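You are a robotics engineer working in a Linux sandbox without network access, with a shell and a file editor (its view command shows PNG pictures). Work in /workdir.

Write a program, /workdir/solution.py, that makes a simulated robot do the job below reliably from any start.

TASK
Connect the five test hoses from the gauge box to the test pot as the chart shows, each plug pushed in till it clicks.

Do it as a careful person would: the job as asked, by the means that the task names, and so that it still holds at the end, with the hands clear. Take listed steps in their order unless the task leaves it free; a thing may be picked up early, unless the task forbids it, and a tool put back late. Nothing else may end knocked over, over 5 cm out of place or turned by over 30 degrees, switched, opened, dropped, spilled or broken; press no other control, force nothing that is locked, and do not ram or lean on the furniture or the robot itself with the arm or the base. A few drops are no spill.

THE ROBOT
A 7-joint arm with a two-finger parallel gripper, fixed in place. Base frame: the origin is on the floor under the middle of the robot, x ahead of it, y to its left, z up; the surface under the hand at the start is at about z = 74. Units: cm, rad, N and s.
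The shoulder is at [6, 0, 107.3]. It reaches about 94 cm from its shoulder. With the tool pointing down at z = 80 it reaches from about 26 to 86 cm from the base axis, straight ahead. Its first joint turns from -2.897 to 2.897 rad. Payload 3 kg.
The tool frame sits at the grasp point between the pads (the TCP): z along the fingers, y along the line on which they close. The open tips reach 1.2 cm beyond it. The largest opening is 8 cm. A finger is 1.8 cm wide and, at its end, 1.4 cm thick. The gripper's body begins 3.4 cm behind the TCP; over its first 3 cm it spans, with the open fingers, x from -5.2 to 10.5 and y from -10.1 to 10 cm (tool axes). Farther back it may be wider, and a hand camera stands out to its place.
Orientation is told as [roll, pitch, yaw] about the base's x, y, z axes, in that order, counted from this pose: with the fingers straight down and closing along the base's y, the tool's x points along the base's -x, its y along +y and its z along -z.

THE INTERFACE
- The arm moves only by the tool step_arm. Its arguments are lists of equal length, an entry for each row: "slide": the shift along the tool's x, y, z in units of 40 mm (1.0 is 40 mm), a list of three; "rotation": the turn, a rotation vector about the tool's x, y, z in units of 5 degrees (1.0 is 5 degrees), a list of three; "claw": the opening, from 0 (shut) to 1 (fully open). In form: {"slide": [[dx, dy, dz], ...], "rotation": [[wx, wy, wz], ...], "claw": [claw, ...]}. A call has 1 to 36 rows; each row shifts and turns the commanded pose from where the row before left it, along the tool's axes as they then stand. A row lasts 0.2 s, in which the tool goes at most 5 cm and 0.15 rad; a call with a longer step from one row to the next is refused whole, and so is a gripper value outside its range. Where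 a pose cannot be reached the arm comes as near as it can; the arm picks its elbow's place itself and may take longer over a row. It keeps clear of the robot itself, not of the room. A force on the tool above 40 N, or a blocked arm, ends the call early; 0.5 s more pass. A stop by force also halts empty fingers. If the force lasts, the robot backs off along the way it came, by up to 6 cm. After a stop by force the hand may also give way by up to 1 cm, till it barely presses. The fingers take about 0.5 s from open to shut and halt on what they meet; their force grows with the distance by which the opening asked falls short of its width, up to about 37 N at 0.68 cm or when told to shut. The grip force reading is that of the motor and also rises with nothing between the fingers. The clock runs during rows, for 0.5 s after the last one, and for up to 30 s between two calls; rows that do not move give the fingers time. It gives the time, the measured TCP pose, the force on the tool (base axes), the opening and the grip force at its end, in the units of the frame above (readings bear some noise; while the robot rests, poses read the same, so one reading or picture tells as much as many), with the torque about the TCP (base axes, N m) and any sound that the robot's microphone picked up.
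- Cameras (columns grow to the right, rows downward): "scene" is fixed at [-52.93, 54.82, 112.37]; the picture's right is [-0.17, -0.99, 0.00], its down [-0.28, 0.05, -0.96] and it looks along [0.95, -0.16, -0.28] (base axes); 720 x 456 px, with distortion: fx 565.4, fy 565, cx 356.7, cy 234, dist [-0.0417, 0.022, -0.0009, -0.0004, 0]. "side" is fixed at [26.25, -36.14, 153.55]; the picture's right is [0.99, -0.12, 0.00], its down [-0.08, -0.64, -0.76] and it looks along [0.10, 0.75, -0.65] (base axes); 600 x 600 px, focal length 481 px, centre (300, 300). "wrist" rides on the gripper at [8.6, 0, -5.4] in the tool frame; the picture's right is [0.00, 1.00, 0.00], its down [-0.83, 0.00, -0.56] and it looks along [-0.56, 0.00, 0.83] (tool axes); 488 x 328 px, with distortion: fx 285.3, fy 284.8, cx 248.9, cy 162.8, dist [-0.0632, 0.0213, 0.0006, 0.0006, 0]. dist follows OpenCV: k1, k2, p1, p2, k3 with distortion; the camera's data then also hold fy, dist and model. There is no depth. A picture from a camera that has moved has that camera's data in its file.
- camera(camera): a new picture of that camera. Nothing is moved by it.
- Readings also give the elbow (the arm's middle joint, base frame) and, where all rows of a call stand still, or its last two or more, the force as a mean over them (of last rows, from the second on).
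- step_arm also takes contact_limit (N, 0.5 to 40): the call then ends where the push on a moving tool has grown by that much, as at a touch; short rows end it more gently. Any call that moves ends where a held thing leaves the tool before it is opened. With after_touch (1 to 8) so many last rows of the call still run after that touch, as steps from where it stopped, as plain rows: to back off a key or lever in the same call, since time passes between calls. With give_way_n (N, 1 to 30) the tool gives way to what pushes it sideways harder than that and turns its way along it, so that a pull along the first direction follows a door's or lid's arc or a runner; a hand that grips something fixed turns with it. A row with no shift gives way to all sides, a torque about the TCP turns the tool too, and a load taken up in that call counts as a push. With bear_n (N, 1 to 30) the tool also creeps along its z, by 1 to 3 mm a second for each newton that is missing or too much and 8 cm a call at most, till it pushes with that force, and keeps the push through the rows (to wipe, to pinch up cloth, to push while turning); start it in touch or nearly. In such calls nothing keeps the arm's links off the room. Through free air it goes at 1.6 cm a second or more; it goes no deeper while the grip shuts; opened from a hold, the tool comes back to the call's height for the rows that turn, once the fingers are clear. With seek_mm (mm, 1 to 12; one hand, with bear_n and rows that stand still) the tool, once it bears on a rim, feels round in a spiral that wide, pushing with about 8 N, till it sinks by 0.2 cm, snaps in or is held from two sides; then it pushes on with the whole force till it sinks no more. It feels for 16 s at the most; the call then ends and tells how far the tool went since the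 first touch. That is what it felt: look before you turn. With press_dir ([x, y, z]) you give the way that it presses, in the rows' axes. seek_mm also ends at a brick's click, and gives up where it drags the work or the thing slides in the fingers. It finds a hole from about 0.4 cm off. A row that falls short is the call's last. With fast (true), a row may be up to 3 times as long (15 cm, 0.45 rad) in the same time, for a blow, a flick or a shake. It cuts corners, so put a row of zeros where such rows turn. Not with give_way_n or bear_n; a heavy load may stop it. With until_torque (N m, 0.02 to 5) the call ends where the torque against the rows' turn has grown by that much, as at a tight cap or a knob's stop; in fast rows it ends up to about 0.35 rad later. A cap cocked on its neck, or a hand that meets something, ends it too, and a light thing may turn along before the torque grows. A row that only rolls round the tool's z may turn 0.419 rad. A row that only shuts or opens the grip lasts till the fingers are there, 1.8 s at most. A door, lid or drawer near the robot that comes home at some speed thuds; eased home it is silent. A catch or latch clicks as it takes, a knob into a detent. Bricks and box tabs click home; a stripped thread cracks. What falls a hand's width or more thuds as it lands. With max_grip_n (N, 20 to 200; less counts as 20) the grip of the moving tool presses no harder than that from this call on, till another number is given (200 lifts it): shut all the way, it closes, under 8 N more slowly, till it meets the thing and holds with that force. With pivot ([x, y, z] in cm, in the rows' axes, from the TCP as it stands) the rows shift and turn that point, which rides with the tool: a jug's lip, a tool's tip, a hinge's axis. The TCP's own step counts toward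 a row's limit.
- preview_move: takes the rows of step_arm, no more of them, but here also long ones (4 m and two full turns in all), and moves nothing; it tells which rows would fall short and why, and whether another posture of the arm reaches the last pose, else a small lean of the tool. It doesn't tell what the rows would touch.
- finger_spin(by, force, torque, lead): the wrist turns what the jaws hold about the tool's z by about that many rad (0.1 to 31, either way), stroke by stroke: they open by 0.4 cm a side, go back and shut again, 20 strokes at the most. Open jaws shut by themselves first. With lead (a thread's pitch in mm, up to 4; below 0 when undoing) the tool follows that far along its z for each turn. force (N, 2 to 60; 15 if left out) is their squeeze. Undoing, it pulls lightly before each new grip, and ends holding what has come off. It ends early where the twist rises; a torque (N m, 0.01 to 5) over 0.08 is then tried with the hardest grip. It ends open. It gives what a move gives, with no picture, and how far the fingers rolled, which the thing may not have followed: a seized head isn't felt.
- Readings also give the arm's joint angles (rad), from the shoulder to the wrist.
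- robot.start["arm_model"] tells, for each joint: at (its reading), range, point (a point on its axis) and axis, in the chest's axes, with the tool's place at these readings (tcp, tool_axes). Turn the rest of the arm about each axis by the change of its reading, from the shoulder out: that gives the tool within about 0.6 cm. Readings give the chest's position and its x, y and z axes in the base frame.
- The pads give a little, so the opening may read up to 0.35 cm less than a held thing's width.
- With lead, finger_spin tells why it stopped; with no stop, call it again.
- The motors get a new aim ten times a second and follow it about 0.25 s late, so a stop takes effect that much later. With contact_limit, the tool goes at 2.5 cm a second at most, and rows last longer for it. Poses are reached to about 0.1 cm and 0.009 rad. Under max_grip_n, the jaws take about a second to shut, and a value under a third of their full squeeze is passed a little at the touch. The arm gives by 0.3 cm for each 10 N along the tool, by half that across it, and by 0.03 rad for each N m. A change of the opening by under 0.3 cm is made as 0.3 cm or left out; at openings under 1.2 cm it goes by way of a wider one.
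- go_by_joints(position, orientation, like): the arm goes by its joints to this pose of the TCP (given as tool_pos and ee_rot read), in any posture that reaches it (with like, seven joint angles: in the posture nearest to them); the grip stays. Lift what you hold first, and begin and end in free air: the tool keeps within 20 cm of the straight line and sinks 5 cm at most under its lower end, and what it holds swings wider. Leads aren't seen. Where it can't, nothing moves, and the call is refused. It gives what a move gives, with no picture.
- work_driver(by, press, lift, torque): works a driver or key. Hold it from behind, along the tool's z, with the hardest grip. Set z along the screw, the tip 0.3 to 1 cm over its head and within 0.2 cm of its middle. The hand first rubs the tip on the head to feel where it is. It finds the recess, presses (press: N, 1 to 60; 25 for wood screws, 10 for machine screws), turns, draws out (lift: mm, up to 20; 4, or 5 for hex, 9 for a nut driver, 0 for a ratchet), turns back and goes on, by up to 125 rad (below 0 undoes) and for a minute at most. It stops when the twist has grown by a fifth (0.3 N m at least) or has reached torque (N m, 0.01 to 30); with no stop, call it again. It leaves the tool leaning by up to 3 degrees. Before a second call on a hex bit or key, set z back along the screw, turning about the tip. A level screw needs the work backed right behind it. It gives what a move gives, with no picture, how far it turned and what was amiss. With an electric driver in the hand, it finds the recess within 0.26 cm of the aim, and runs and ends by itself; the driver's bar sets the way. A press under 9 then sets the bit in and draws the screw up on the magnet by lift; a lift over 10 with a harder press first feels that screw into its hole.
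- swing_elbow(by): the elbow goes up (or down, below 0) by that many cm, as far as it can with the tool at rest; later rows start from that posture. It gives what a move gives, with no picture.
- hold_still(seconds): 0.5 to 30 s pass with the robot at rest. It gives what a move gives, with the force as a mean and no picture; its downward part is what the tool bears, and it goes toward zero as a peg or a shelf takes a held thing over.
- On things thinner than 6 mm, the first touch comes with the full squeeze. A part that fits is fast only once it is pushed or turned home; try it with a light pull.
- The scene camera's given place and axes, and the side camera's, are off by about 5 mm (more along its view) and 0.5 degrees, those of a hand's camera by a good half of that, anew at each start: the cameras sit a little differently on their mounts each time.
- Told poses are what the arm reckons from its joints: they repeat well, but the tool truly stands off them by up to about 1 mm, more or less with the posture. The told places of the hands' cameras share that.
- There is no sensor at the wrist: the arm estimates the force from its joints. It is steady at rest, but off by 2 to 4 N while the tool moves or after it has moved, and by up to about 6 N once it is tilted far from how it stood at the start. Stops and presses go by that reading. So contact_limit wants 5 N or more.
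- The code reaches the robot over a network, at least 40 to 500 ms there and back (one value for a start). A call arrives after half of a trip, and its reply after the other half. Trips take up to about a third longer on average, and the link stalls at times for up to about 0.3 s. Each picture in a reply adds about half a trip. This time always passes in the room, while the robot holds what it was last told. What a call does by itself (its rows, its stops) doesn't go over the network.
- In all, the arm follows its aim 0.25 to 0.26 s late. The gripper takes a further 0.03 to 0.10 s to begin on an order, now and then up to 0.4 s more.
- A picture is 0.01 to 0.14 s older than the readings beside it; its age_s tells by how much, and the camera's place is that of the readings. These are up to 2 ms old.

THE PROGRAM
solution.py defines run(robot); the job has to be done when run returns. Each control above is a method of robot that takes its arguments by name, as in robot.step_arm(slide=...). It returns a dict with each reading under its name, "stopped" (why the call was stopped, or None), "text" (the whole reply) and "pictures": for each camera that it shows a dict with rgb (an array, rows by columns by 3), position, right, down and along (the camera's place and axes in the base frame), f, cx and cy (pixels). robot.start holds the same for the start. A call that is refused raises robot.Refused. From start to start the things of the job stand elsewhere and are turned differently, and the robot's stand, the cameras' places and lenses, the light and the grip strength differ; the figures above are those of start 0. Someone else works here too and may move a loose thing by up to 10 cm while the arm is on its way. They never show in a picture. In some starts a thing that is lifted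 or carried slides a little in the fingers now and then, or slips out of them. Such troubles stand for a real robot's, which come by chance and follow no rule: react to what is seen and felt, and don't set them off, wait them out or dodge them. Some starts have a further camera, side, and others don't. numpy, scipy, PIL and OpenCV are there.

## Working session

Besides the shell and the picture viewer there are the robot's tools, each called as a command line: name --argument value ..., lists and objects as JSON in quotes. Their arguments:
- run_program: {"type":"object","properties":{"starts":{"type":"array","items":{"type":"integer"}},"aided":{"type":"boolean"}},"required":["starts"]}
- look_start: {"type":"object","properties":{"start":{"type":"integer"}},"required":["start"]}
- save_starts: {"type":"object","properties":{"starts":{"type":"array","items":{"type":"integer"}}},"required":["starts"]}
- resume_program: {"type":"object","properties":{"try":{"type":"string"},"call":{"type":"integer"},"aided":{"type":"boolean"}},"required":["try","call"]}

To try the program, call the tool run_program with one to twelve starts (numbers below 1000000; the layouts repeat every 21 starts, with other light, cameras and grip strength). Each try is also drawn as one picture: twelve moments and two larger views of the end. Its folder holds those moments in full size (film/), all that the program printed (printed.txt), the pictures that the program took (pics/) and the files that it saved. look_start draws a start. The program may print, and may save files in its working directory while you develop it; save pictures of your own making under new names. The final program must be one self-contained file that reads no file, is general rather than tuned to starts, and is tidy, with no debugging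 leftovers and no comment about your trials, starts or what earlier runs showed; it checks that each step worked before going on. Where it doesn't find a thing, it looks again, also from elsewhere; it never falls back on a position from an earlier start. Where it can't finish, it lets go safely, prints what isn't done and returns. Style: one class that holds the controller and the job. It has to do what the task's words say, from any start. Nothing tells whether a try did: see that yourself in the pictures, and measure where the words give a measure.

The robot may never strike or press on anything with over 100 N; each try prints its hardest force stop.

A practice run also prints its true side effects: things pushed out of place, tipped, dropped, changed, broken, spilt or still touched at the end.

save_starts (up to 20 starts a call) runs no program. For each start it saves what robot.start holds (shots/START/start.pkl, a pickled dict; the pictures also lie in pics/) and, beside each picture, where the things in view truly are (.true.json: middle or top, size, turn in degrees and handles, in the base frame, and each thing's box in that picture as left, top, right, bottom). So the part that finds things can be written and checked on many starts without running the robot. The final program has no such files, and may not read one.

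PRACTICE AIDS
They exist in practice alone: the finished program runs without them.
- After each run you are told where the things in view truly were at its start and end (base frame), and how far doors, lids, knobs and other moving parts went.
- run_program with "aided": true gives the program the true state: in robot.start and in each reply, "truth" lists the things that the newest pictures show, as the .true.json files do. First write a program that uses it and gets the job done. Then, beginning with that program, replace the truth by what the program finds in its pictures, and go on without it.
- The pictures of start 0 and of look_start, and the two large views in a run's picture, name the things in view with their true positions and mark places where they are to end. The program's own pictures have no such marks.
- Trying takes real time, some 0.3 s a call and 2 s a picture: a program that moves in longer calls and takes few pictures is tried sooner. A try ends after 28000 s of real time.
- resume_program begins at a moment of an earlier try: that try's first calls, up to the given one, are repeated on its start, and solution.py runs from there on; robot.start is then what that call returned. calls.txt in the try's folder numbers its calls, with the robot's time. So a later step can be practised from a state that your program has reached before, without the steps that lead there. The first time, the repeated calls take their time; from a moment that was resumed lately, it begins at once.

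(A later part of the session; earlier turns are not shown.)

View /workdir/tmp/b.png

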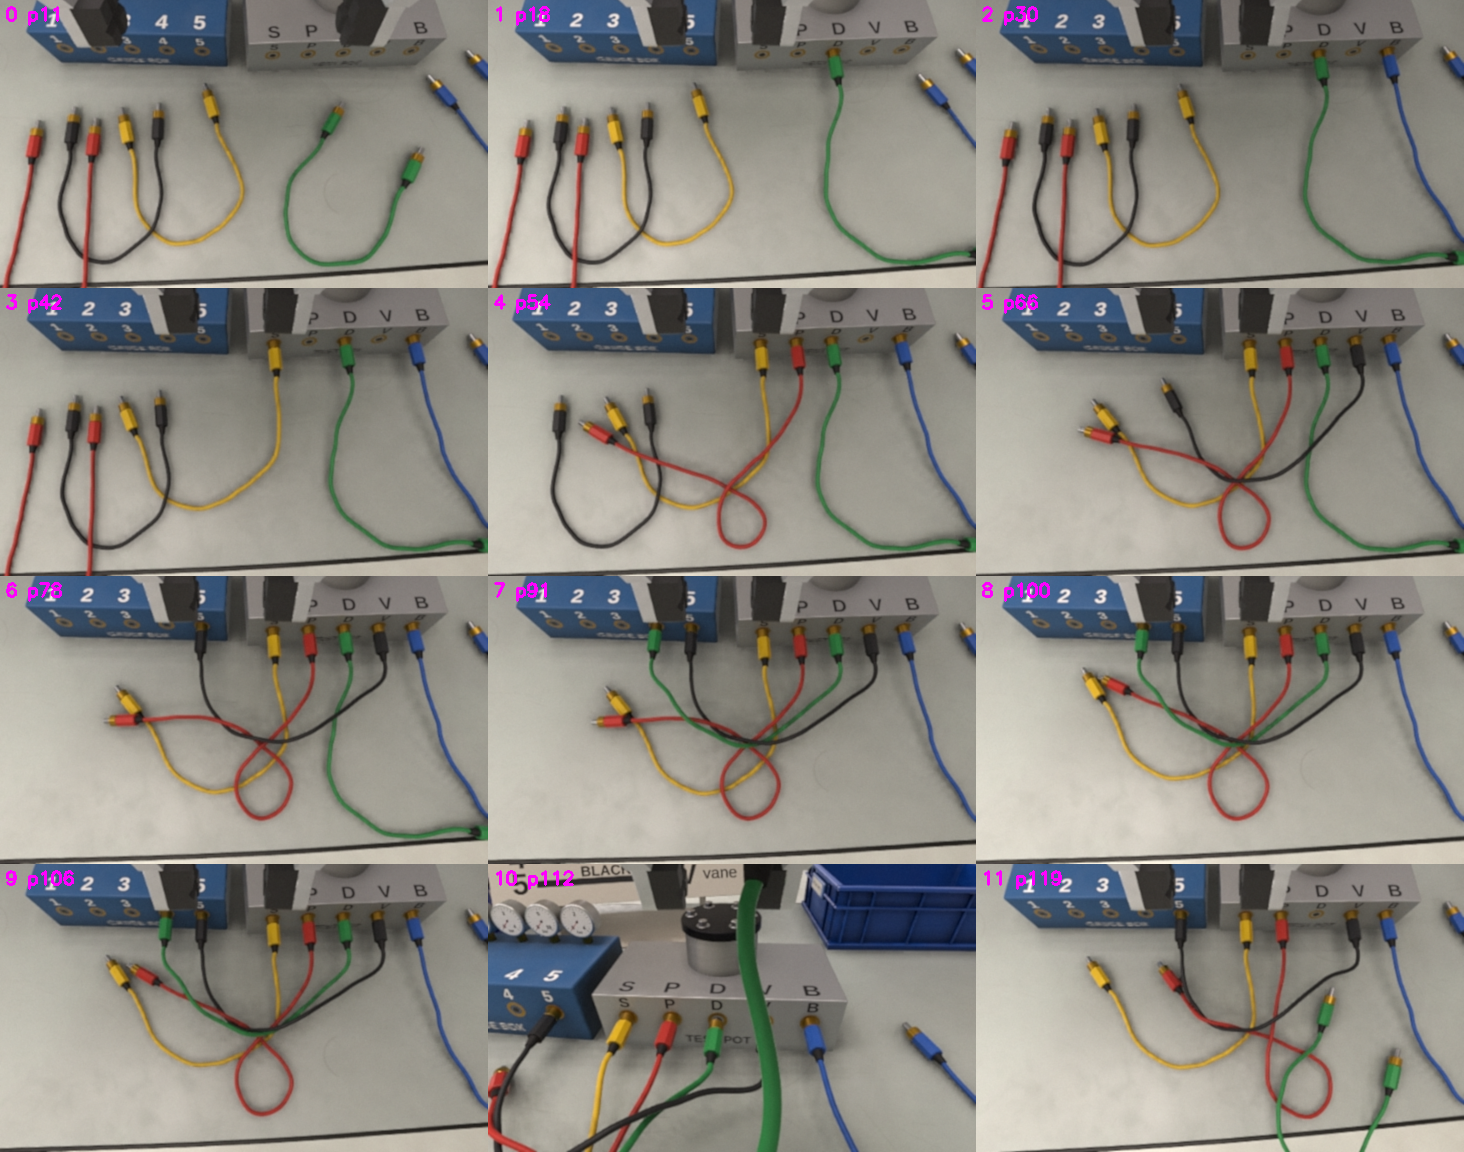

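View /workdir/tmp/a.png

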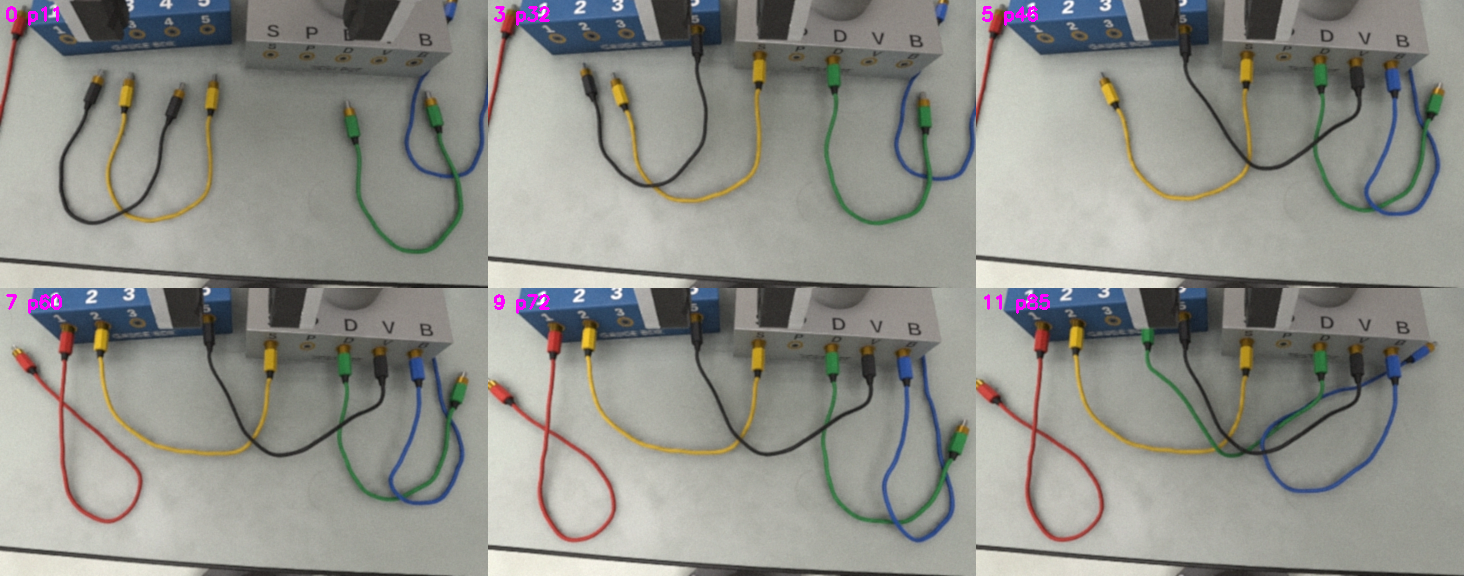

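```bash
cd /workdir && wc -l vis.py job.py dev.py && cat job.py
```

```text
  432 vis.py
  584 job.py
   78 dev.py
 1094 total


def tool_axes(yaw, tilt):
    """The tool's axes when it faces along yaw with the fingers leaning forward by tilt."""
    return Rotation.from_euler("ZY", [yaw, -tilt]).as_matrix() @ DOWN


def make_pose(position, yaw, tilt):
    """[x, y, z, yaw, tilt], with yaw unwound to where the wrist joint can follow it."""
    bearing = np.arctan2(position[1] - SHOULDER[1], position[0] - SHOULDER[0])
    return np.r_[position, bearing + wrap(yaw - bearing), tilt]


def shifted(pose, shift):
    return pose + np.r_[shift, 0, 0]


def raised(pose, height):
    return shifted(pose, max(height - pose[2], 0) * UP)


def in_reach(pose):
    fingers = tool_axes(*pose[3:])[:, 2]
    wrist = pose[:3] - 20.7 * fingers - SHOULDER
    along = wrist @ fingers
    turn = pose[3] - np.arctan2(pose[1] - SHOULDER[1], pose[0] - SHOULDER[0])
    stretch = np.hypot(np.linalg.norm(wrist - along * fingers) - 8.8 * np.cos(turn), along)
    return stretch < 69.5 and np.hypot(*wrist[:2]) > 22 and abs(turn) < 2.5


def grid_points(xs, ys, zs):
    return np.array(list(itertools.product(xs, ys, zs)), float)


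def finger_points(opening, side):
    """The corners of one finger in the tool frame."""
    return np.r_[grid_points([-0.9, 0.9], side * (opening / 2 + np.array([0, 1.4])), [1.2]),
                 grid_points([-1.2, 1.2], side * (opening / 2 + np.array([0, 2.8])), [-3.4])]


def hand_points(opening):
    """Points on the underside of the fingers, the hand, its camera and the wrist, in the tool frame."""
    across = np.linspace(-10.1, 10.1, 15)
    turn = np.linspace(0, 2 * np.pi, 24)
    return np.r_[finger_points(opening, 1), finger_points(opening, -1), grid_points([-0.9, 0.9], [0], [1.2]),
                 grid_points([-2.3, 0, 2.3], across, [-3.4]), grid_points([-3.3, 3.3], across, [-5.4, -8]),
                 grid_points([-5.2], np.linspace(-4, 4, 7), [-5.2, -8]), grid_points([7.5, 9.5, 11.5], [-1.6, 0, 1.6], [-4.8]),
                 np.c_[9 * np.cos(turn), 9 * np.sin(turn), np.full(24, -11.5)]]


def box_frame(box):
    """The foot of the middle of a box's face, and its inward, leftward and upward axes as rows."""
    return np.r_[box.middle[:2], TABLE], np.array([heading(box.heading), leftward(box.heading), UP])


class Trouble(Exception):
    """A step that did not work."""


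class HoseJob:
    """Finds the boxes, reads the chart and plugs in one hose end after the other."""

    def __init__(self, robot):
        self.robot = robot
        self.mount = np.zeros(6)
        self.boxes = {}
        self.chart = {}
        self.seated = set()
        self.setbacks = {}
        self.searched = 0
        self.clicked = False
        self.opening = 8.0
        self.read(robot.start, resync=True)

    # Arm

    def read(self, reply, resync):
        self.reply = reply
        self.position = np.array(reply["tool_pos"], float)
        self.force = np.array(reply["ft_force"], float)
        self.clicked |= any(sound in str(reply.get("heard", "")) for sound in ("snap", "click"))
        if resync:
            self.axes = Rotation.from_euler("xyz", reply["ee_rot"]).as_matrix() @ DOWN
            yaw = np.arctan2(-self.axes[0, 1], self.axes[1, 1])
            self.pose = make_pose(self.position, yaw, np.arctan2(self.axes[:, 2] @ heading(yaw), -self.axes[2, 2]))

    def line(self, waypoints, pace):
        """Poses from the commanded one through the waypoints, at most pace cm apart."""
        poses = [self.pose]
        for goal in waypoints:
            change = goal - poses[-1]
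            count = int(np.ceil(max(np.linalg.norm(change[:3]) / pace, np.linalg.norm(change[3:]) / 0.14, 1e-6)))
            poses.extend(np.linspace(poses[-1], goal, count + 1)[1:])
        return poses[1:]

    def move(self, *waypoints, pace=4.5, rest=0, **options):
        """Moves through the waypoints. Returns whether it got to the last one."""
        poses = self.line(waypoints, pace)
        poses += [poses[-1] if poses else self.pose] * rest
        for first in range(0, len(poses), 36):
            slides, turns = [], []
            for pose in poses[first:first + 36]:
                axes = tool_axes(*pose[3:])
                slides.append(((pose[:3] - self.pose[:3]) @ self.axes / 4).tolist())
                turns.append((Rotation.from_matrix(self.axes.T @ axes).as_rotvec() / np.radians(5)).tolist())
                self.pose, self.axes = pose, axes
            reply = self.robot.step_arm(slide=slides, rotation=turns, claw=[self.opening / 8] * len(slides), **options)
            short = bool(reply["stopped"]) or np.linalg.norm(reply["tool_pos"] - self.pose[:3]) > 1.2
            self.read(reply, resync=short or "bear_n" in options)
            if short:
                return False
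        return True

    def set_fingers(self, opening):
        self.opening = opening
        self.move(rest=1)

    def solids(self):
        """The boxes and the seated plugs, each as a box's frame and two opposite corners in it."""
        for name, box in self.boxes.items():
            yield box, BLOCKS[name]
            yield box, TOWERS[name]
        for colour, name in self.seated:
            left = (2 - self.chart[colour][name]) * PITCH
            yield self.boxes[name], ((-4.9, left - 0.85, PORT_HEIGHT - 0.85), (0, left + 0.85, PORT_HEIGHT + 0.85))

    def clearance(self, poses, opening, held=()):
        """The least distance of the hand, and of points held in it, from what stands on the table."""
        shape = np.array([*hand_points(opening), *held])
        points = np.concatenate([pose[:3] + shape @ tool_axes(*pose[3:]).T for pose in poses])
        least = np.inf
        for box, (low, high) in [*self.solids(), *((box, BACKGROUND) for box in self.boxes.values())]:
            origin, axes = box_frame(box)
            local = (points - origin) @ axes.T
            outside = np.maximum(np.maximum(np.r_[low[:2], -TABLE] - local, local - high), 0)
            least = min(least, np.linalg.norm(outside, axis=1).min())
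        return least

    def route(self, waypoints, held=()):
        """The way up, and on over the waypoints, at the lowest height that is clear."""
        for height in CARRY_HEIGHT + np.arange(0, 25, 2.0):
            way = [raised(pose, height) for pose in (self.pose, *waypoints)]
            poses = [pose for a, b in zip(way, way[1:]) for pose in np.linspace(a, b, 25)]
            if self.clearance(poses, self.opening, held) > 0.8:
                return way
        raise Trouble("there is no clear way")

    def travel(self, goal):
        """Takes the empty hand to a pose in free air."""
        self.untwist(0.9)
        if not self.move(*self.route([goal]), goal, rest=1):
            self.untwist(0.0)
            if not self.move(*self.route([goal]), goal, rest=1):
                raise Trouble("the arm was held up on its way")
        self.read(self.reply, resync=True)

    def untwist(self, limit):
        """Swings the elbow back into the arm's plane, high over the table, once it has wandered so far aside."""
        if abs(self.reply["joint angles"][2]) < limit:
            return
        bearing = np.arctan2(self.pose[1] - SHOULDER[1], self.pose[0] - SHOULDER[0])
        high = np.r_[SHOULDER[:2] + 48 * heading(bearing)[:2], TABLE + 30, self.pose[3], 0]
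        self.move(raised(self.pose, TABLE + 18), high)
        try:
            reply = self.robot.go_by_joints(position=high[:3].tolist(), orientation=[0, 0, float(wrap(high[3]))],
                                            like=[bearing, -0.1, 0, 2.3, 0, 0.95, bearing - high[3]])
            self.read(reply, resync=True)
        except self.robot.Refused:
            self.read(self.robot.swing_elbow(by=20), resync=True)

    # Looking

    def picture(self):
        return remount(make_view(self.robot.camera(camera="wrist")["pictures"]["wrist"]), self.mount)

    def look(self, target, height, slant, yaw, aside=0.0):
        """A picture of the target from so high over it, slanting forward, or more so if that pose can't be had."""
        for extra in np.arange(0, 0.7, 0.05):
            angle = min(slant + extra, 1.35)
            tilt = angle + 0.1 - CAMERA_TILT
            camera = target + height * (UP - np.tan(angle) * heading(yaw)) + aside
            pose = make_pose(camera - tool_axes(yaw, tilt) @ CAMERA_PLACE, yaw, tilt)
            if in_reach(pose) and pose[2] > CARRY_HEIGHT - 3 and self.clearance([pose], self.opening) > 1:
                self.travel(pose)
                return self.picture()
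        raise Trouble("a place can't be looked at")

    def paint(self, view, pose, solids):
        """Adds colour maps to a view taken at a pose, less the fingers and the given solids."""
        view.maps = colour_maps(view)
        for side in (1, -1):
            corners = finger_points(self.opening, side)
            hide(view, pose[:3] + (corners + 0.3 * np.sign(corners - corners.mean(0))) @ tool_axes(*pose[3:]).T)
        for box, (low, high) in solids:
            origin, axes = box_frame(box)
            hide(view, origin + grid_points(*np.transpose([low, high]) + [-0.15, 0.15]) @ axes)
        return view

    def look_at_table(self, target, height, slant, yaw, aside=0.0):
        return self.paint(self.look(target, height, slant, yaw, aside), self.pose, self.solids())

    def look_closely(self, target, angle):
        """Two close pictures of something that lies along angle, from either side of it."""
        across = 4.5 * leftward(angle) * np.sign((self.position - target) @ leftward(angle))
        return [self.look_at_table(target, 18, 0.2, self.bench.heading, aside) for aside in (across, -across)]

    @property
    def bench(self):
        """The middle and heading of the two boxes' faces taken together."""
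        gauge, pot = self.boxes["gauge box"], self.boxes["test pot"]
        return Record(middle=(gauge.middle + pot.middle) / 2, heading=gauge.heading + wrap(pot.heading - gauge.heading) / 2)

    def spot(self, forward, left, height=0.0):
        origin, axes = box_frame(self.bench)
        return origin + np.array([forward, left, height]) @ axes

    def on_bench(self, point):
        """How far a point is forward of the boxes' faces and to the left of the gap between them."""
        origin, axes = box_frame(self.bench)
        return axes[:2] @ (point - origin)

    # Boxes and chart

    def rough_boxes(self):
        """Yields guesses of the port rows: from the first pictures, then from a sweep of the hand's camera."""
        for picture in sorted(self.robot.start["pictures"].items(), reverse=True):
            yield from find_port_rows(make_view(picture[1])).items()
        for bearing in (0.6, 0.0, 1.2, -0.6, -1.2):
            yield from find_port_rows(self.look(68 * heading(bearing) + TABLE * UP, 36, 0.75, bearing)).items()

    def look_at_box(self, name, middle, angle):
        """The box, found in a frontal picture of where it is thought to be, or None."""
        for height in (20, 28):
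            box = find_port_rows(self.look(middle, height, 0.85, angle)).get(name)
            if box:
                return box
        return None

    def find_boxes(self):
        for name, guess in self.rough_boxes():
            other, side = ("test pot", -1) if name == "gauge box" else ("gauge box", 1)
            first = self.look_at_box(name, guess.middle, guess.heading)
            for left in (28 * side, -28 * side) if first else ():
                second = self.look_at_box(other, first.middle + left * leftward(first.heading), first.heading)
                if second:
                    self.boxes = {other: second, name: first}
                    return
        raise Trouble("the gauge box and the test pot weren't found")

    def measure_boxes(self):
        """Measures the ports and the camera's mounting error from close by. Returns the ports' labels."""
        views = {name: [self.look(box.middle, height, slant, box.heading + turn)
                        for turn, height, slant in ((0.5, 12, 0.85), (0, 11, 0.85), (-0.5, 12, 0.85))]
                 for name, box in self.boxes.items()}
        for search in (1.4, 0.5):
            sightings = [(view, name, measure_rings(view, box, search)) for name, box in self.boxes.items() for view in views[name]]
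            if min(len(rings) for _, _, rings in sightings) < 2:
                raise Trouble("the ports don't show clearly")
            self.mount, errors = adjust_boxes(self.boxes, sightings)
        if errors.std() > 1:
            raise Trouble("the pictures of the ports don't agree")
        for name, box in self.boxes.items():
            box.signs = top_strip(views[name][1], box)
        return {name: port_labels(views[name][1], box) for name, box in self.boxes.items()}

    def check_box(self, name):
        """Whether a box still stands where it did and holds its plugs. Takes note of any change."""
        box, height, unchanged = self.boxes[name], 11, True
        for _ in range(5):
            view = self.look(box.middle, height, 0.85, box.heading)
            found = follow_box(view, box)
            if found.score > 0.5 and height == 11 and np.abs(port_points(found) - port_points(box)).max() < 0.15:
                free = [port for port, _ in measure_rings(view, box, 0.4)]
                lost = {(colour, name) for colour, ports in self.chart.items() if ports[name] in free} & self.seated
                self.seated -= lost
                return unchanged and not lost
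            if found.score > 0.5:
                box.middle, box.heading, height, unchanged = found.middle, found.heading, 11, False
            else:
                height += 8
        raise Trouble(f"the {name} wasn't found again")

    def study_chart(self, labels):
        for left, height, slant in ((8, 12, 1.25), (8, 18, 1.15), (-4, 14, 1.25), (20, 14, 1.25), (0, 12, 1.35)):
            view = self.paint(self.look(self.spot(14, left, 22), height, slant, self.bench.heading), self.pose, ())
            self.chart = read_chart(view, self.bench.heading, labels)
            if self.chart:
                return
        raise Trouble("the chart couldn't be read")

    def prepare(self):
        for attempt in range(3):
            try:
                self.boxes = {}
                self.find_boxes()
                return self.study_chart(self.measure_boxes())
            except Trouble:
                if attempt == 2:
                    raise

    # Choosing

    def open_ends(self, colour):
        return [name for name in self.chart[colour] if (colour, name) not in self.seated]

    def port(self, colour, name):
        return port_points(self.boxes[name])[self.chart[colour][name]]

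    def survey(self):
        """The loose plugs of all hoses, and the pictures that it took to find them."""
        self.untwist(0.5)
        side = 1 if self.on_bench(self.position)[1] > 0 else -1
        wide = [(-5, 30 * side, 36), (-13, 0, 36), (-5, -30 * side, 36)]
< truncated 57 characters >4), (-12, 14 * side, 24), (6, 36 * side, 24), (-22, 36 * side, 30), (-22, -36 * side, 30)]
        views, seen = [], []
        for forward, left, height in wide + close:
            views.append(self.look_at_table(self.spot(forward, left), height, 0.2, self.bench.heading))
            seen += [plug for colour in self.chart if self.open_ends(colour) for plug in find_plugs(views[-1], colour)]
            plugs = []
            for plug in sorted(seen, key=lambda plug: -plug.score):
                twins = [other for other in plugs if other.colour == plug.colour]
                if (self.on_bench(plug.centre)[0] < 20 and len(twins) < len(self.open_ends(plug.colour))
                        and all(np.linalg.norm(plug.centre - twin.centre) > 1.6 for twin in twins)):
                    plugs.append(plug)
            missing = 2 * len(self.chart) - len(self.seated) - len(plugs)
            if len(views) >= len(wide) and plugs and (not missing or self.searched >= missing):
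                break
        self.searched = missing
        return plugs, views

    def drawback(self, plug, name, plugs):
        """How much speaks against taking this plug to this box now: a long way, dragging its twin, burying other plugs."""
        port = self.port(plug.colour, name)
        ends = [self.on_bench(self.port(plug.colour, end))[1] for end in self.chart[plug.colour]]
        goal, span = self.on_bench(port)[1], np.ptp(ends)
        closes = len(self.open_ends(plug.colour)) == 1
        cost = 0.05 * np.linalg.norm(port - plug.centre) + 4 * self.setbacks.get(plug.colour, 0)
        for other in plugs:
            forward, left = self.on_bench(other.centre)
            if other is plug:
                continue
            if other.colour == plug.colour:
                cost += 0.4 * max(abs(left - goal) - span - 2, 0)
            low, high = (min(ends), max(ends)) if closes else (goal, goal)
            if low - 3 < left < high + 3 and -0.6 * span - 3 < forward < 0:
                cost += 6 if closes else 3
            if abs(left - goal) < 12 and -8 - 6 * abs(np.sin(other.heading - self.bench.heading)) < forward < 3:
                cost += 2
        return cost

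    def choose(self, plugs, views):
        """The plug to take next and the box that it goes to."""
        def cost(choice):
            grips = self.plug_grips(*choice, views)
            return self.drawback(*choice, plugs) + (min(grips[0].cost, 4) if grips else 4)

        return min(((plug, name) for plug in plugs for name in self.open_ends(plug.colour)), key=cost)

    # Gripping

    def seat_pose(self, grip, colour, name, depth):
        """The pose at which the held plug's tip is so deep in its port."""
        angle = self.boxes[name].heading
        return make_pose(self.port(colour, name) + (depth - grip.lead) * heading(angle) + grip.drop * UP, angle, grip.lean)

    def plug_grips(self, plug, name, views):
        """The grips with which the hand can both take the plug and push it home, the best first."""
        grips = []
        above = np.cross(plug.axis, leftward(plug.heading))
        for offset, lean in itertools.product((-0.8, -0.4, -1.2, -1.5, 0.0), (0.12, 0.2, 0.04, 0.28)):
            grip = Record(lead=PLUG_NOSE - offset, drop=0.66 + 0.4 * lean, lean=lean)
            home = self.seat_pose(grip, plug.colour, name, SEAT_DEPTH)
            tilt = lean + np.arcsin(plug.axis[2])
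            if not (-0.3 < tilt < 0.32 and in_reach(home) and self.clearance([home], GRIP_OPENING) > 0.25):
                continue
            for skew in (0, 0.2, -0.2, 0.4, -0.4, 0.6, -0.6):
                grip.pose = make_pose(plug.centre + offset * plug.axis + grip.drop * above, plug.heading + skew, tilt)
                grip.opening = GRIP_OPENING + 2.6 * abs(skew)
                if self.can_grip(grip):
                    grip.clutter = self.clutter(views, grip)
                    grip.cost = abs(offset + 0.8) + 6 * abs(lean - 0.1) + 2 * abs(skew) + 20 * grip.clutter
                    grips.append(grip)
                    break
        return sorted(grips, key=lambda grip: grip.cost)

    def can_grip(self, grip):
        return in_reach(grip.pose) and self.clearance([grip.pose], grip.opening) > 0.4

    def clutter(self, views, grip):
        """How much of other hoses and plugs lies in the way of the fingers as they come down and shut."""
        views = sorted(views, key=lambda view: np.linalg.norm(view.place - grip.pose[:3]))[:2]
        across = np.linspace(grip.opening / 2 - 0.15, grip.opening / 2 + 1.4, 5)
        tips = grid_points(np.linspace(-1, 1, 6), np.r_[-across, across], [1.0])
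        column = (grip.pose[:3] + tips @ tool_axes(*grip.pose[3:]).T)[:, None] + np.outer(np.arange(0, 4, 0.4), UP)
        shown = [np.min([sample(view.maps[colour], project(view, column)) for view in views], axis=0) for colour in self.chart]
        return smooth_step(np.max(shown, axis=(0, 2)), 0.5, 0.9).mean()

    def take(self, grip, width):
        """Comes down on a plug or hose and shuts the fingers; checks that they hold something that wide."""
        self.opening = grip.opening
        self.travel(shifted(grip.pose, 4.5 * UP))
        self.move(grip.pose, pace=0.5, contact_limit=10) or self.move(grip.pose, pace=0.15, contact_limit=10)
        if self.position[2] > grip.pose[2] + 0.5:
            raise Trouble("the fingers were stopped on their way down")
        self.set_fingers(0.0)
        self.check_hold(width, "the fingers didn't close on it")

    def check_hold(self, width, complaint="it slipped out of the fingers"):
        if abs(self.reply["opening"] - width) > 0.22:
            raise Trouble(complaint)

    def let_go(self):
        """Opens the fingers and lifts the hand clear; should it hang on a hose, it ducks out from under that."""
        self.set_fingers(GRIP_OPENING - 0.2)
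        low = self.pose
        for forward, left in ((0, 0), (0, 0), (3, 0), (-3, 0), (0, 4), (0, -4), (6, 0)):
            aside = shifted(low, forward * heading(low[3]) + left * leftward(low[3]))
            if forward or left:
                if self.clearance([aside], self.opening) < 0.3:
                    continue
                self.move(low, aside, pace=0.5, contact_limit=10)
            if self.move(raised(self.pose, CARRY_HEIGHT + 1), pace=0.5, contact_limit=9):
                return

    def put_down(self):
        """Lays what is held on the table in front of the boxes and lets go."""
        if self.opening == 0 and self.reply["opening"] > 0.15 and self.pose[2] > TABLE + 2.5:
            forward, _ = self.on_bench(self.pose[:3])
            back = shifted(self.pose, -np.clip(forward + 10, 0, 10) * heading(self.bench.heading))
            self.move(back, pace=0.5, contact_limit=10)
            self.move(np.r_[self.pose[:2], TABLE + 1.7, self.pose[3], min(self.pose[4], 0.12)], pace=0.5, contact_limit=8)
        self.let_go()

    # Plugging

    def inspect(self, plug):
        """The pose of a plug from close by, and the pictures."""
        views = self.look_closely(plug.centre, plug.heading)
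        starts = [other for view in views for other in find_plugs(view, plug.colour)] + [plug]
        fits = [fit_plug(views, plug.colour, other.centre + lift * UP, other.heading)
                for other in starts if np.linalg.norm(other.centre - plug.centre) < 3 for lift in (0, 1)]
        plug = max(fits, key=lambda fit: fit.score - 0.02 * fit.centre[2])
        if plug.score < 0.5:
            raise Trouble("the plug is no longer where it was seen")
        if plug.centre[2] < TABLE + PLUG_RADIUS + 0.1:
            plug.centre[2], plug.axis = TABLE + PLUG_RADIUS, heading(plug.heading)
        return plug, views

    def connect(self, plug, name, views):
        """Takes a loose plug to its port, or draws it into the open if it can't be gripped where it lies."""
        if self.plug_grips(plug, name, views):
            plug, close = self.inspect(plug)
            grips = self.plug_grips(plug, name, close)
            if grips and grips[0].clutter < 0.12:
                self.take(grips[0], PLUG_WIDTH)
                self.carry(grips[0], plug.colour, name)
                self.push_home(grips[0], plug.colour, name)
                self.seated.add((plug.colour, name))
                return self.let_go()
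        self.setbacks[plug.colour] = self.setbacks.get(plug.colour, 0) + 0.3
        self.pull_clear(plug, views)

    def carry(self, grip, colour, name):
        """Brings the held plug round the front of the boxes to just before its port."""
        goal = self.seat_pose(grip, colour, name, -1.2)
        start, end = (self.on_bench(pose[:3]) for pose in (self.pose, goal))
        way = [goal]
        if abs(start[1] - end[1]) > 12:
            way = [shifted(pose, -max(forward + 9, 0) * heading(self.bench.heading)) for pose, forward in ((self.pose, start[0]), (goal, end[0]))] + way
        nose = [np.array([-grip.lead, side, 1.5 + grip.lead * grip.lean]) for side in (-0.75, 0.75)]
        arrived = self.move(*self.route(way, held=nose), goal, pace=1.0, rest=2, contact_limit=11)
        self.check_hold(PLUG_WIDTH)
        if not arrived and not self.move(*self.route([goal], held=nose), goal, pace=0.4, rest=2, contact_limit=7):
            raise Trouble("the plug was held up on its way")
        self.read(self.reply, resync=True)

    def push_home(self, grip, colour, name):
        """Feels for the port, pushes until the plug clicks, and tries it with a light pull."""
        inward = heading(self.boxes[name].heading)
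        mouth = self.seat_pose(grip, colour, name, 0)
        depth = lambda: (self.position - mouth[:3]) @ inward
        free, self.clicked = self.force, False
        push = lambda: (free - self.force) @ inward
        self.move(shifted(mouth, -0.8 * inward), shifted(mouth, 0.65 * inward), pace=0.2, rest=2, contact_limit=14)
        if depth() < 0.3 and not self.clicked:
            self.move(make_pose(self.position - 0.15 * inward, *mouth[3:]))
            self.move(rest=5, bear_n=14, seek_mm=6, press_dir=(inward @ self.axes).tolist())
            if depth() < 0.2:
                self.move(shifted(self.pose, -1.5 * inward), pace=0.3, contact_limit=15)
                raise Trouble("the plug didn't find its port")
        while not self.clicked and push() < 30 and (self.pose[:3] - mouth[:3]) @ inward < SEAT_DEPTH + 1.0:
            self.check_hold(PLUG_WIDTH)
            if not self.move(shifted(self.pose, np.clip((25 - push()) / 60, 0.13, 0.35) * inward), rest=1):
                break
        home = depth()
        self.move(make_pose(self.position - 0.26 * inward, *self.pose[3:]), pace=0.15, rest=1)
        if not self.clicked or depth() < home - 0.2:
            self.move(shifted(self.pose, -(depth() + 1.5) * inward), pace=0.3, contact_limit=15)
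            raise Trouble("the plug didn't click home")
        self.move(make_pose(self.position, *self.pose[3:]))

    def hose_grips(self, views, point, angle):
        """The grips on the hose at a point."""
        for back, skew, tilt in itertools.product((0, np.pi), (0, 0.4, -0.4, 0.8, -0.8), (0.05, 0.25)):
            pose = make_pose(np.r_[point[:2], max(point[2], TABLE + 1.4 + 0.7 * tilt)], angle + back + skew, tilt)
            grip = Record(pose=pose, opening=GRIP_OPENING + 1.5 * abs(np.sin(skew)), back=back)
            if self.can_grip(grip):
                grip.cost = 2 * back + 2 * abs(skew) + 8 * tilt + 60 * self.clutter(views, grip)
                yield grip

    def pull_clear(self, plug, views):
        """Draws a plug that can't be gripped into the open in front of the boxes, by its hose."""
        trace = trace_hose(views, plug)
        options = [(length + grip.cost, length, point, angle) for length, (point, angle) in enumerate(trace, 1)
                   for grip in self.hose_grips(views, point, angle) if length > 1 and self.clearance([grip.pose], grip.opening) > 1]
        if not options:
            raise Trouble("neither the plug nor its hose can be gripped")
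        _, length, point, angle = min(options, key=lambda option: option[0])
        close = self.look_closely(point, angle)
        point, angle, score = fit_hose(close, plug.colour, point, angle)
        grip = min(self.hose_grips(close, point, angle), key=lambda grip: grip.cost, default=None)
        if score < 0.4 or not grip:
            raise Trouble("the hose is no longer where it was seen")
        self.take(grip, HOSE_WIDTH)
        _, left = self.on_bench(point)
        goal = self.spot(max(-16 - length, -24), np.clip(left, -34, 34), 3.0)
        turn = np.clip(wrap(self.bench.heading + grip.back - grip.pose[3]), -1.5, 1.5)
        ways = [self.line([raised(self.pose, goal[2]), np.r_[goal, grip.pose[3] + share * turn, 0.05]], 1.0) for share in (1, 0.5, 0)]
        way = max((list(itertools.takewhile(lambda step: in_reach(step) and self.clearance([step], 1.0) > 0.4, way)) for way in ways), key=len)
        if way:
            self.move(*way, np.r_[way[-1][:2], TABLE + 1.8, way[-1][3:]], contact_limit=10)
        self.let_go()

    def work(self):
        """Connects one hose end, or else moves it to where that can be done."""
        plugs, views = self.survey()
        if not plugs:
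            raise Trouble("no loose plug was found")
        plug, name = self.choose(plugs, views)
        if not self.check_box(name):
            return
        try:
            self.connect(plug, name, views)
        except Trouble as trouble:
            self.setbacks[plug.colour] = self.setbacks.get(plug.colour, 0) + 1
            raise Trouble(f"{plug.colour} hose: {trouble}")

    def connect_all(self):
        """Works until all plugs are in and a look at both boxes bears that out."""
        doubtful = False
        for _ in range(ROUNDS):
            try:
                if doubtful or self.complete():
                    doubtful = False
                    for name in self.boxes:
                        self.check_box(name)
                    if self.complete():
                        return
                self.work()
            except (Trouble, self.robot.Refused) as trouble:
                print(f"Trying again: {trouble}.")
                self.read(self.reply, resync=True)
                self.put_down()
                doubtful = True

    def complete(self):
        return len(self.seated) == 2 * len(self.chart)

    def run(self):
        try:
            self.prepare()
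            self.connect_all()
            self.travel(make_pose(self.spot(-16, 0, 30), self.bench.heading, -0.2))
        except (Trouble, self.robot.Refused) as trouble:
            print(f"Stopped: {trouble}.")
        if not self.chart:
            print("Not done: no hose is connected.")
        for colour in self.chart or ():
            for name in self.open_ends(colour):
                print(f"Not done: the {colour} hose isn't connected to the {name}.")


def run(robot):
    HoseJob(robot).run()
```

```bash
cd /workdir && cat dev.py build.sh lg2.sh && ls
```

```text
import pickle, traceback, time
STD={'stopped','text','time_s','tool_pos','ee_rot','ft_force','moment','opening','grasp_force','joint angles','elbow',"joints allow a turn about the tool's z of",'chest position','chest axes','truth','pictures','mean force','stops so far','arm_model'}
T0=time.time()
LOG=open('log.txt','w')
import builtins
def log(*a): builtins.print(*a,file=LOG,flush=True)
def rnd(x,n=2): return np.round(np.array(x,float),n).tolist()
class Spy:
    def __init__(s,robot): s.r=robot; s.start=robot.start; s.Refused=robot.Refused; s.n=0; s.truth=robot.start.get('truth',[]); s.t=0; s.pics=0
    def step_arm(s,**k):
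        r=s.r.step_arm(**k); s.n+=1; s.t=r['time_s']; s.truth=r.get('truth',s.truth)
        o={a:b for a,b in k.items() if a not in('slide','rotation','claw','press_dir')}
        log(f"    #{s.n} t{r['time_s']} n{len(k['slide'])}",o or '',r['tool_pos'],'F',r['ft_force'],'op',r['opening'],'J',rnd(r['joint angles'],1),r['stopped'] or '',{a:b for a,b in r.items() if a not in STD} or '')
        return r
    def go_by_joints(s,**k):
        try: r=s.r.go_by_joints(**k)
        except Exception as e: log('  REFUSED',e); raise
        s.n+=1; s.t=r['time_s']; log(f"    #{s.n} t{r['time_s']} by joints",r['tool_pos'],'J',rnd(r['joint angles'],1),r['stopped'] or ''); return r
    def swing_elbow(s,**k):
        r=s.r.swing_elbow(**k); s.n+=1; log('    swing',rnd(r['joint angles'],1)); return r
    def camera(s,**k):
        r=s.r.camera(**k); s.n+=1; s.pics+=1; s.truth=r.get('truth',s.truth); log(f'    #{s.n} picture {s.pics}'); return r
def true_plug(job,colour,near):
    T=[t for t in job.robot.truth if t['name']==colour+' hose plug']
    return min(T,key=lambda t:np.linalg.norm(t['centre']-near)) if T else None
class Dev(HoseJob):
    def inspect(s,plug):
        plug,views=super().inspect(plug)
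        t=true_plug(s,plug.colour,plug.centre); e=''
        if t:
            d=plug.centre-t['centre']; h=np.radians(t['yaw']+90)
            e=f"ERR {rnd([d@heading(h),d@leftward(h),d[2]],1)} yaw {np.degrees(wrap(plug.heading-h)):.0f} tilt {t['tilt']}"
        log(f"  PLUG {plug.colour} at {rnd(s.on_bench(plug.centre),0)} z{plug.centre[2]:.2f} h{np.degrees(wrap(plug.heading-s.bench.heading)):.0f} pitch {np.degrees(np.arcsin(plug.axis[2])):.0f} sc {plug.score:.2f}",e)
        return plug,views
    def take(s,grip,width):
        log(f"  TAKE at {rnd(s.on_bench(grip.pose[:3]),0)} z{grip.pose[2]:.1f} yaw {np.degrees(wrap(grip.pose[3]-s.bench.heading)):.0f} tilt {grip.pose[4]:.2f} op {grip.opening:.1f} cost {grip.cost:.1f}",f"lead {grip.lead:.2f} cl {grip.clutter:.2f}" if width>1 else 'HOSE')
        super().take(grip,width)
    def carry(s,grip,colour,name):
        super().carry(grip,colour,name)
        if not s.robot.truth: return
        s.picture(); t=true_plug(s,colour,s.position)
        if t:
            h=s.boxes[name].heading; goal=s.seat_pose(grip,colour,name,-1.2)[:3]; d=t['centre']-(s.port(colour,name)+(-1.2-PLUG_NOSE)*heading(h))-(s.position-goal); e=s.position-goal
            log(f"  HELD {colour} off {rnd([d@heading(h),d@leftward(h),d[2]],1)} yaw {np.degrees(wrap(np.radians(t['yaw']+90)-h)):.0f} tilt {t['tilt']} drift {rnd([e@heading(h),e@leftward(h),e[2]],1)}")
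    def pull_clear(s,plug,views):
        log(f"  PULL {plug.colour} plug {rnd(s.on_bench(plug.centre),0)} h{np.degrees(wrap(plug.heading-s.bench.heading)):.0f}")
        super().pull_clear(plug,views)
    def check_box(s,name):
        global follow_box
        f=follow_box; hist=[]; n=len(s.seated)
        def spy(view,box):
            r=f(view,box); hist.append(f"{r.score:.2f}/{np.abs(port_points(r)-port_points(box)).max():.2f} free {[p for p,_ in measure_rings(view,box,0.4)]}"); return r
        follow_box=spy
        try: ok=super().check_box(name); return ok
        finally: follow_box=f; log('   BOX' if len(hist)==1 and n==len(s.seated) else '  BOXCHANGE',name,*hist,'seated',sorted(s.chart[c][b] for c,b in s.seated if b==name),'pic',s.robot.pics)
    def survey(s):
        log(f'WORK t{s.robot.t} real {time.time()-T0:.0f} cpu {time.process_time():.0f} pic {s.robot.pics}')
        p,v=super().survey()
        log(f"   SURVEY views {len(v)}",' '.join(f"{q.colour[:3]}({s.on_bench(q.centre)[0]:.0f},{s.on_bench(q.centre)[1]:.0f},{np.degrees(wrap(q.heading-s.bench.heading)):.0f})" for q in sorted(p,key=lambda q:-s.on_bench(q.centre)[1])))
        return p,v
    def push_home(s,grip,colour,name):
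        f=heading(s.boxes[name].heading); m=s.seat_pose(grip,colour,name,0); F=s.force; hist=[]; mv=s.move
        def move(*a,**k):
            r=mv(*a,**k); hist.append(f"{'S' if 'seek_mm' in k else ''}{(s.position-m[:3])@f:.2f}/{(F-s.force)@f:.0f}{'*' if 'heard' in s.reply else ''}"); return r
        s.move=move
        try: super().push_home(grip,colour,name)
        finally: del s.move; d=s.position-m[:3]; log('  PUSH',colour,name,' '.join(hist),'side/up',rnd([d@leftward(s.boxes[name].heading),d[2]]))
real=builtins.print
def print(*a): log('  PRINT',*a)
def run(robot):
    j=Dev(Spy(robot))
    try: j.run()
    except Exception: log(traceback.format_exc()); real(traceback.format_exc()[-300:])
    log('END',len(j.seated),'t',j.robot.t,j.setbacks)
    real('seated',len(j.seated),'t',j.robot.t)
    pickle.dump(dict(boxes=j.boxes,mount=j.mount,bench=j.bench,chart=j.chart,seated=j.seated),open('state.pkl','wb'))
cat vis.py job.py dev.py > solution.py && python -m py_compile solution.py && python -m pyflakes vis.py 2>/dev/null; cat vis.py job.py > main.py
# compact log: run [width] [first round] [last round]
grep -v '^    ' runs/$1/log.txt | grep -v '^   BOX\|^  HELD' | sed -e 's/ real .* pic / p/' -e 's/ERR.*//' -e 's/ side.up.*//' -e 's/Trying again: [a-z]* hose: //' -e 's/\.0\([],]\)/\1/g' -e 's/, /,/g' -e 's/ z74.75 / /' -e 's/ pitch 0 / /' -e 's/TAKE at \[[^]]*\] z75.[45] /TAKE /' -e 's/ op [0-9.]* cost [0-9.]*//' -e 's/ cl 0.00//' -e 's/ lead [0-9.]*//' -e 's/ tilt 0.12//' -e 's/ tilt 0.05//'| awk '/^WORK/{printf "\n%d %s",k++,$3; next} /SURVEY/{sub(/ *SURVEY views/,""); printf "%s",$0; next} /PUSH/{printf " |PUSH %s %s",$3,$(NF-2); next} {sub(/^ +/,""); printf " |%s",$0}' | sed -n "$((${3:-0}+2)),$((${4:-99}+2))p" | cut -c1-${2:-400}
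__pycache__
base.py
build.sh
cam.py
collect.py
dev.py
job.py
job_011.py
lay.py
lg.sh
lg2.sh
m1.py
m2.py
m3.py
main.py
mont.py
pf.py
pics
pm.py
pu.py
runs
shots
solution.py
start0
sv.py
t1.py
t2.py
t3.py
t4.py
t5.py
t6.py
tmp
tr.py
vis.py
vis_011.py
```

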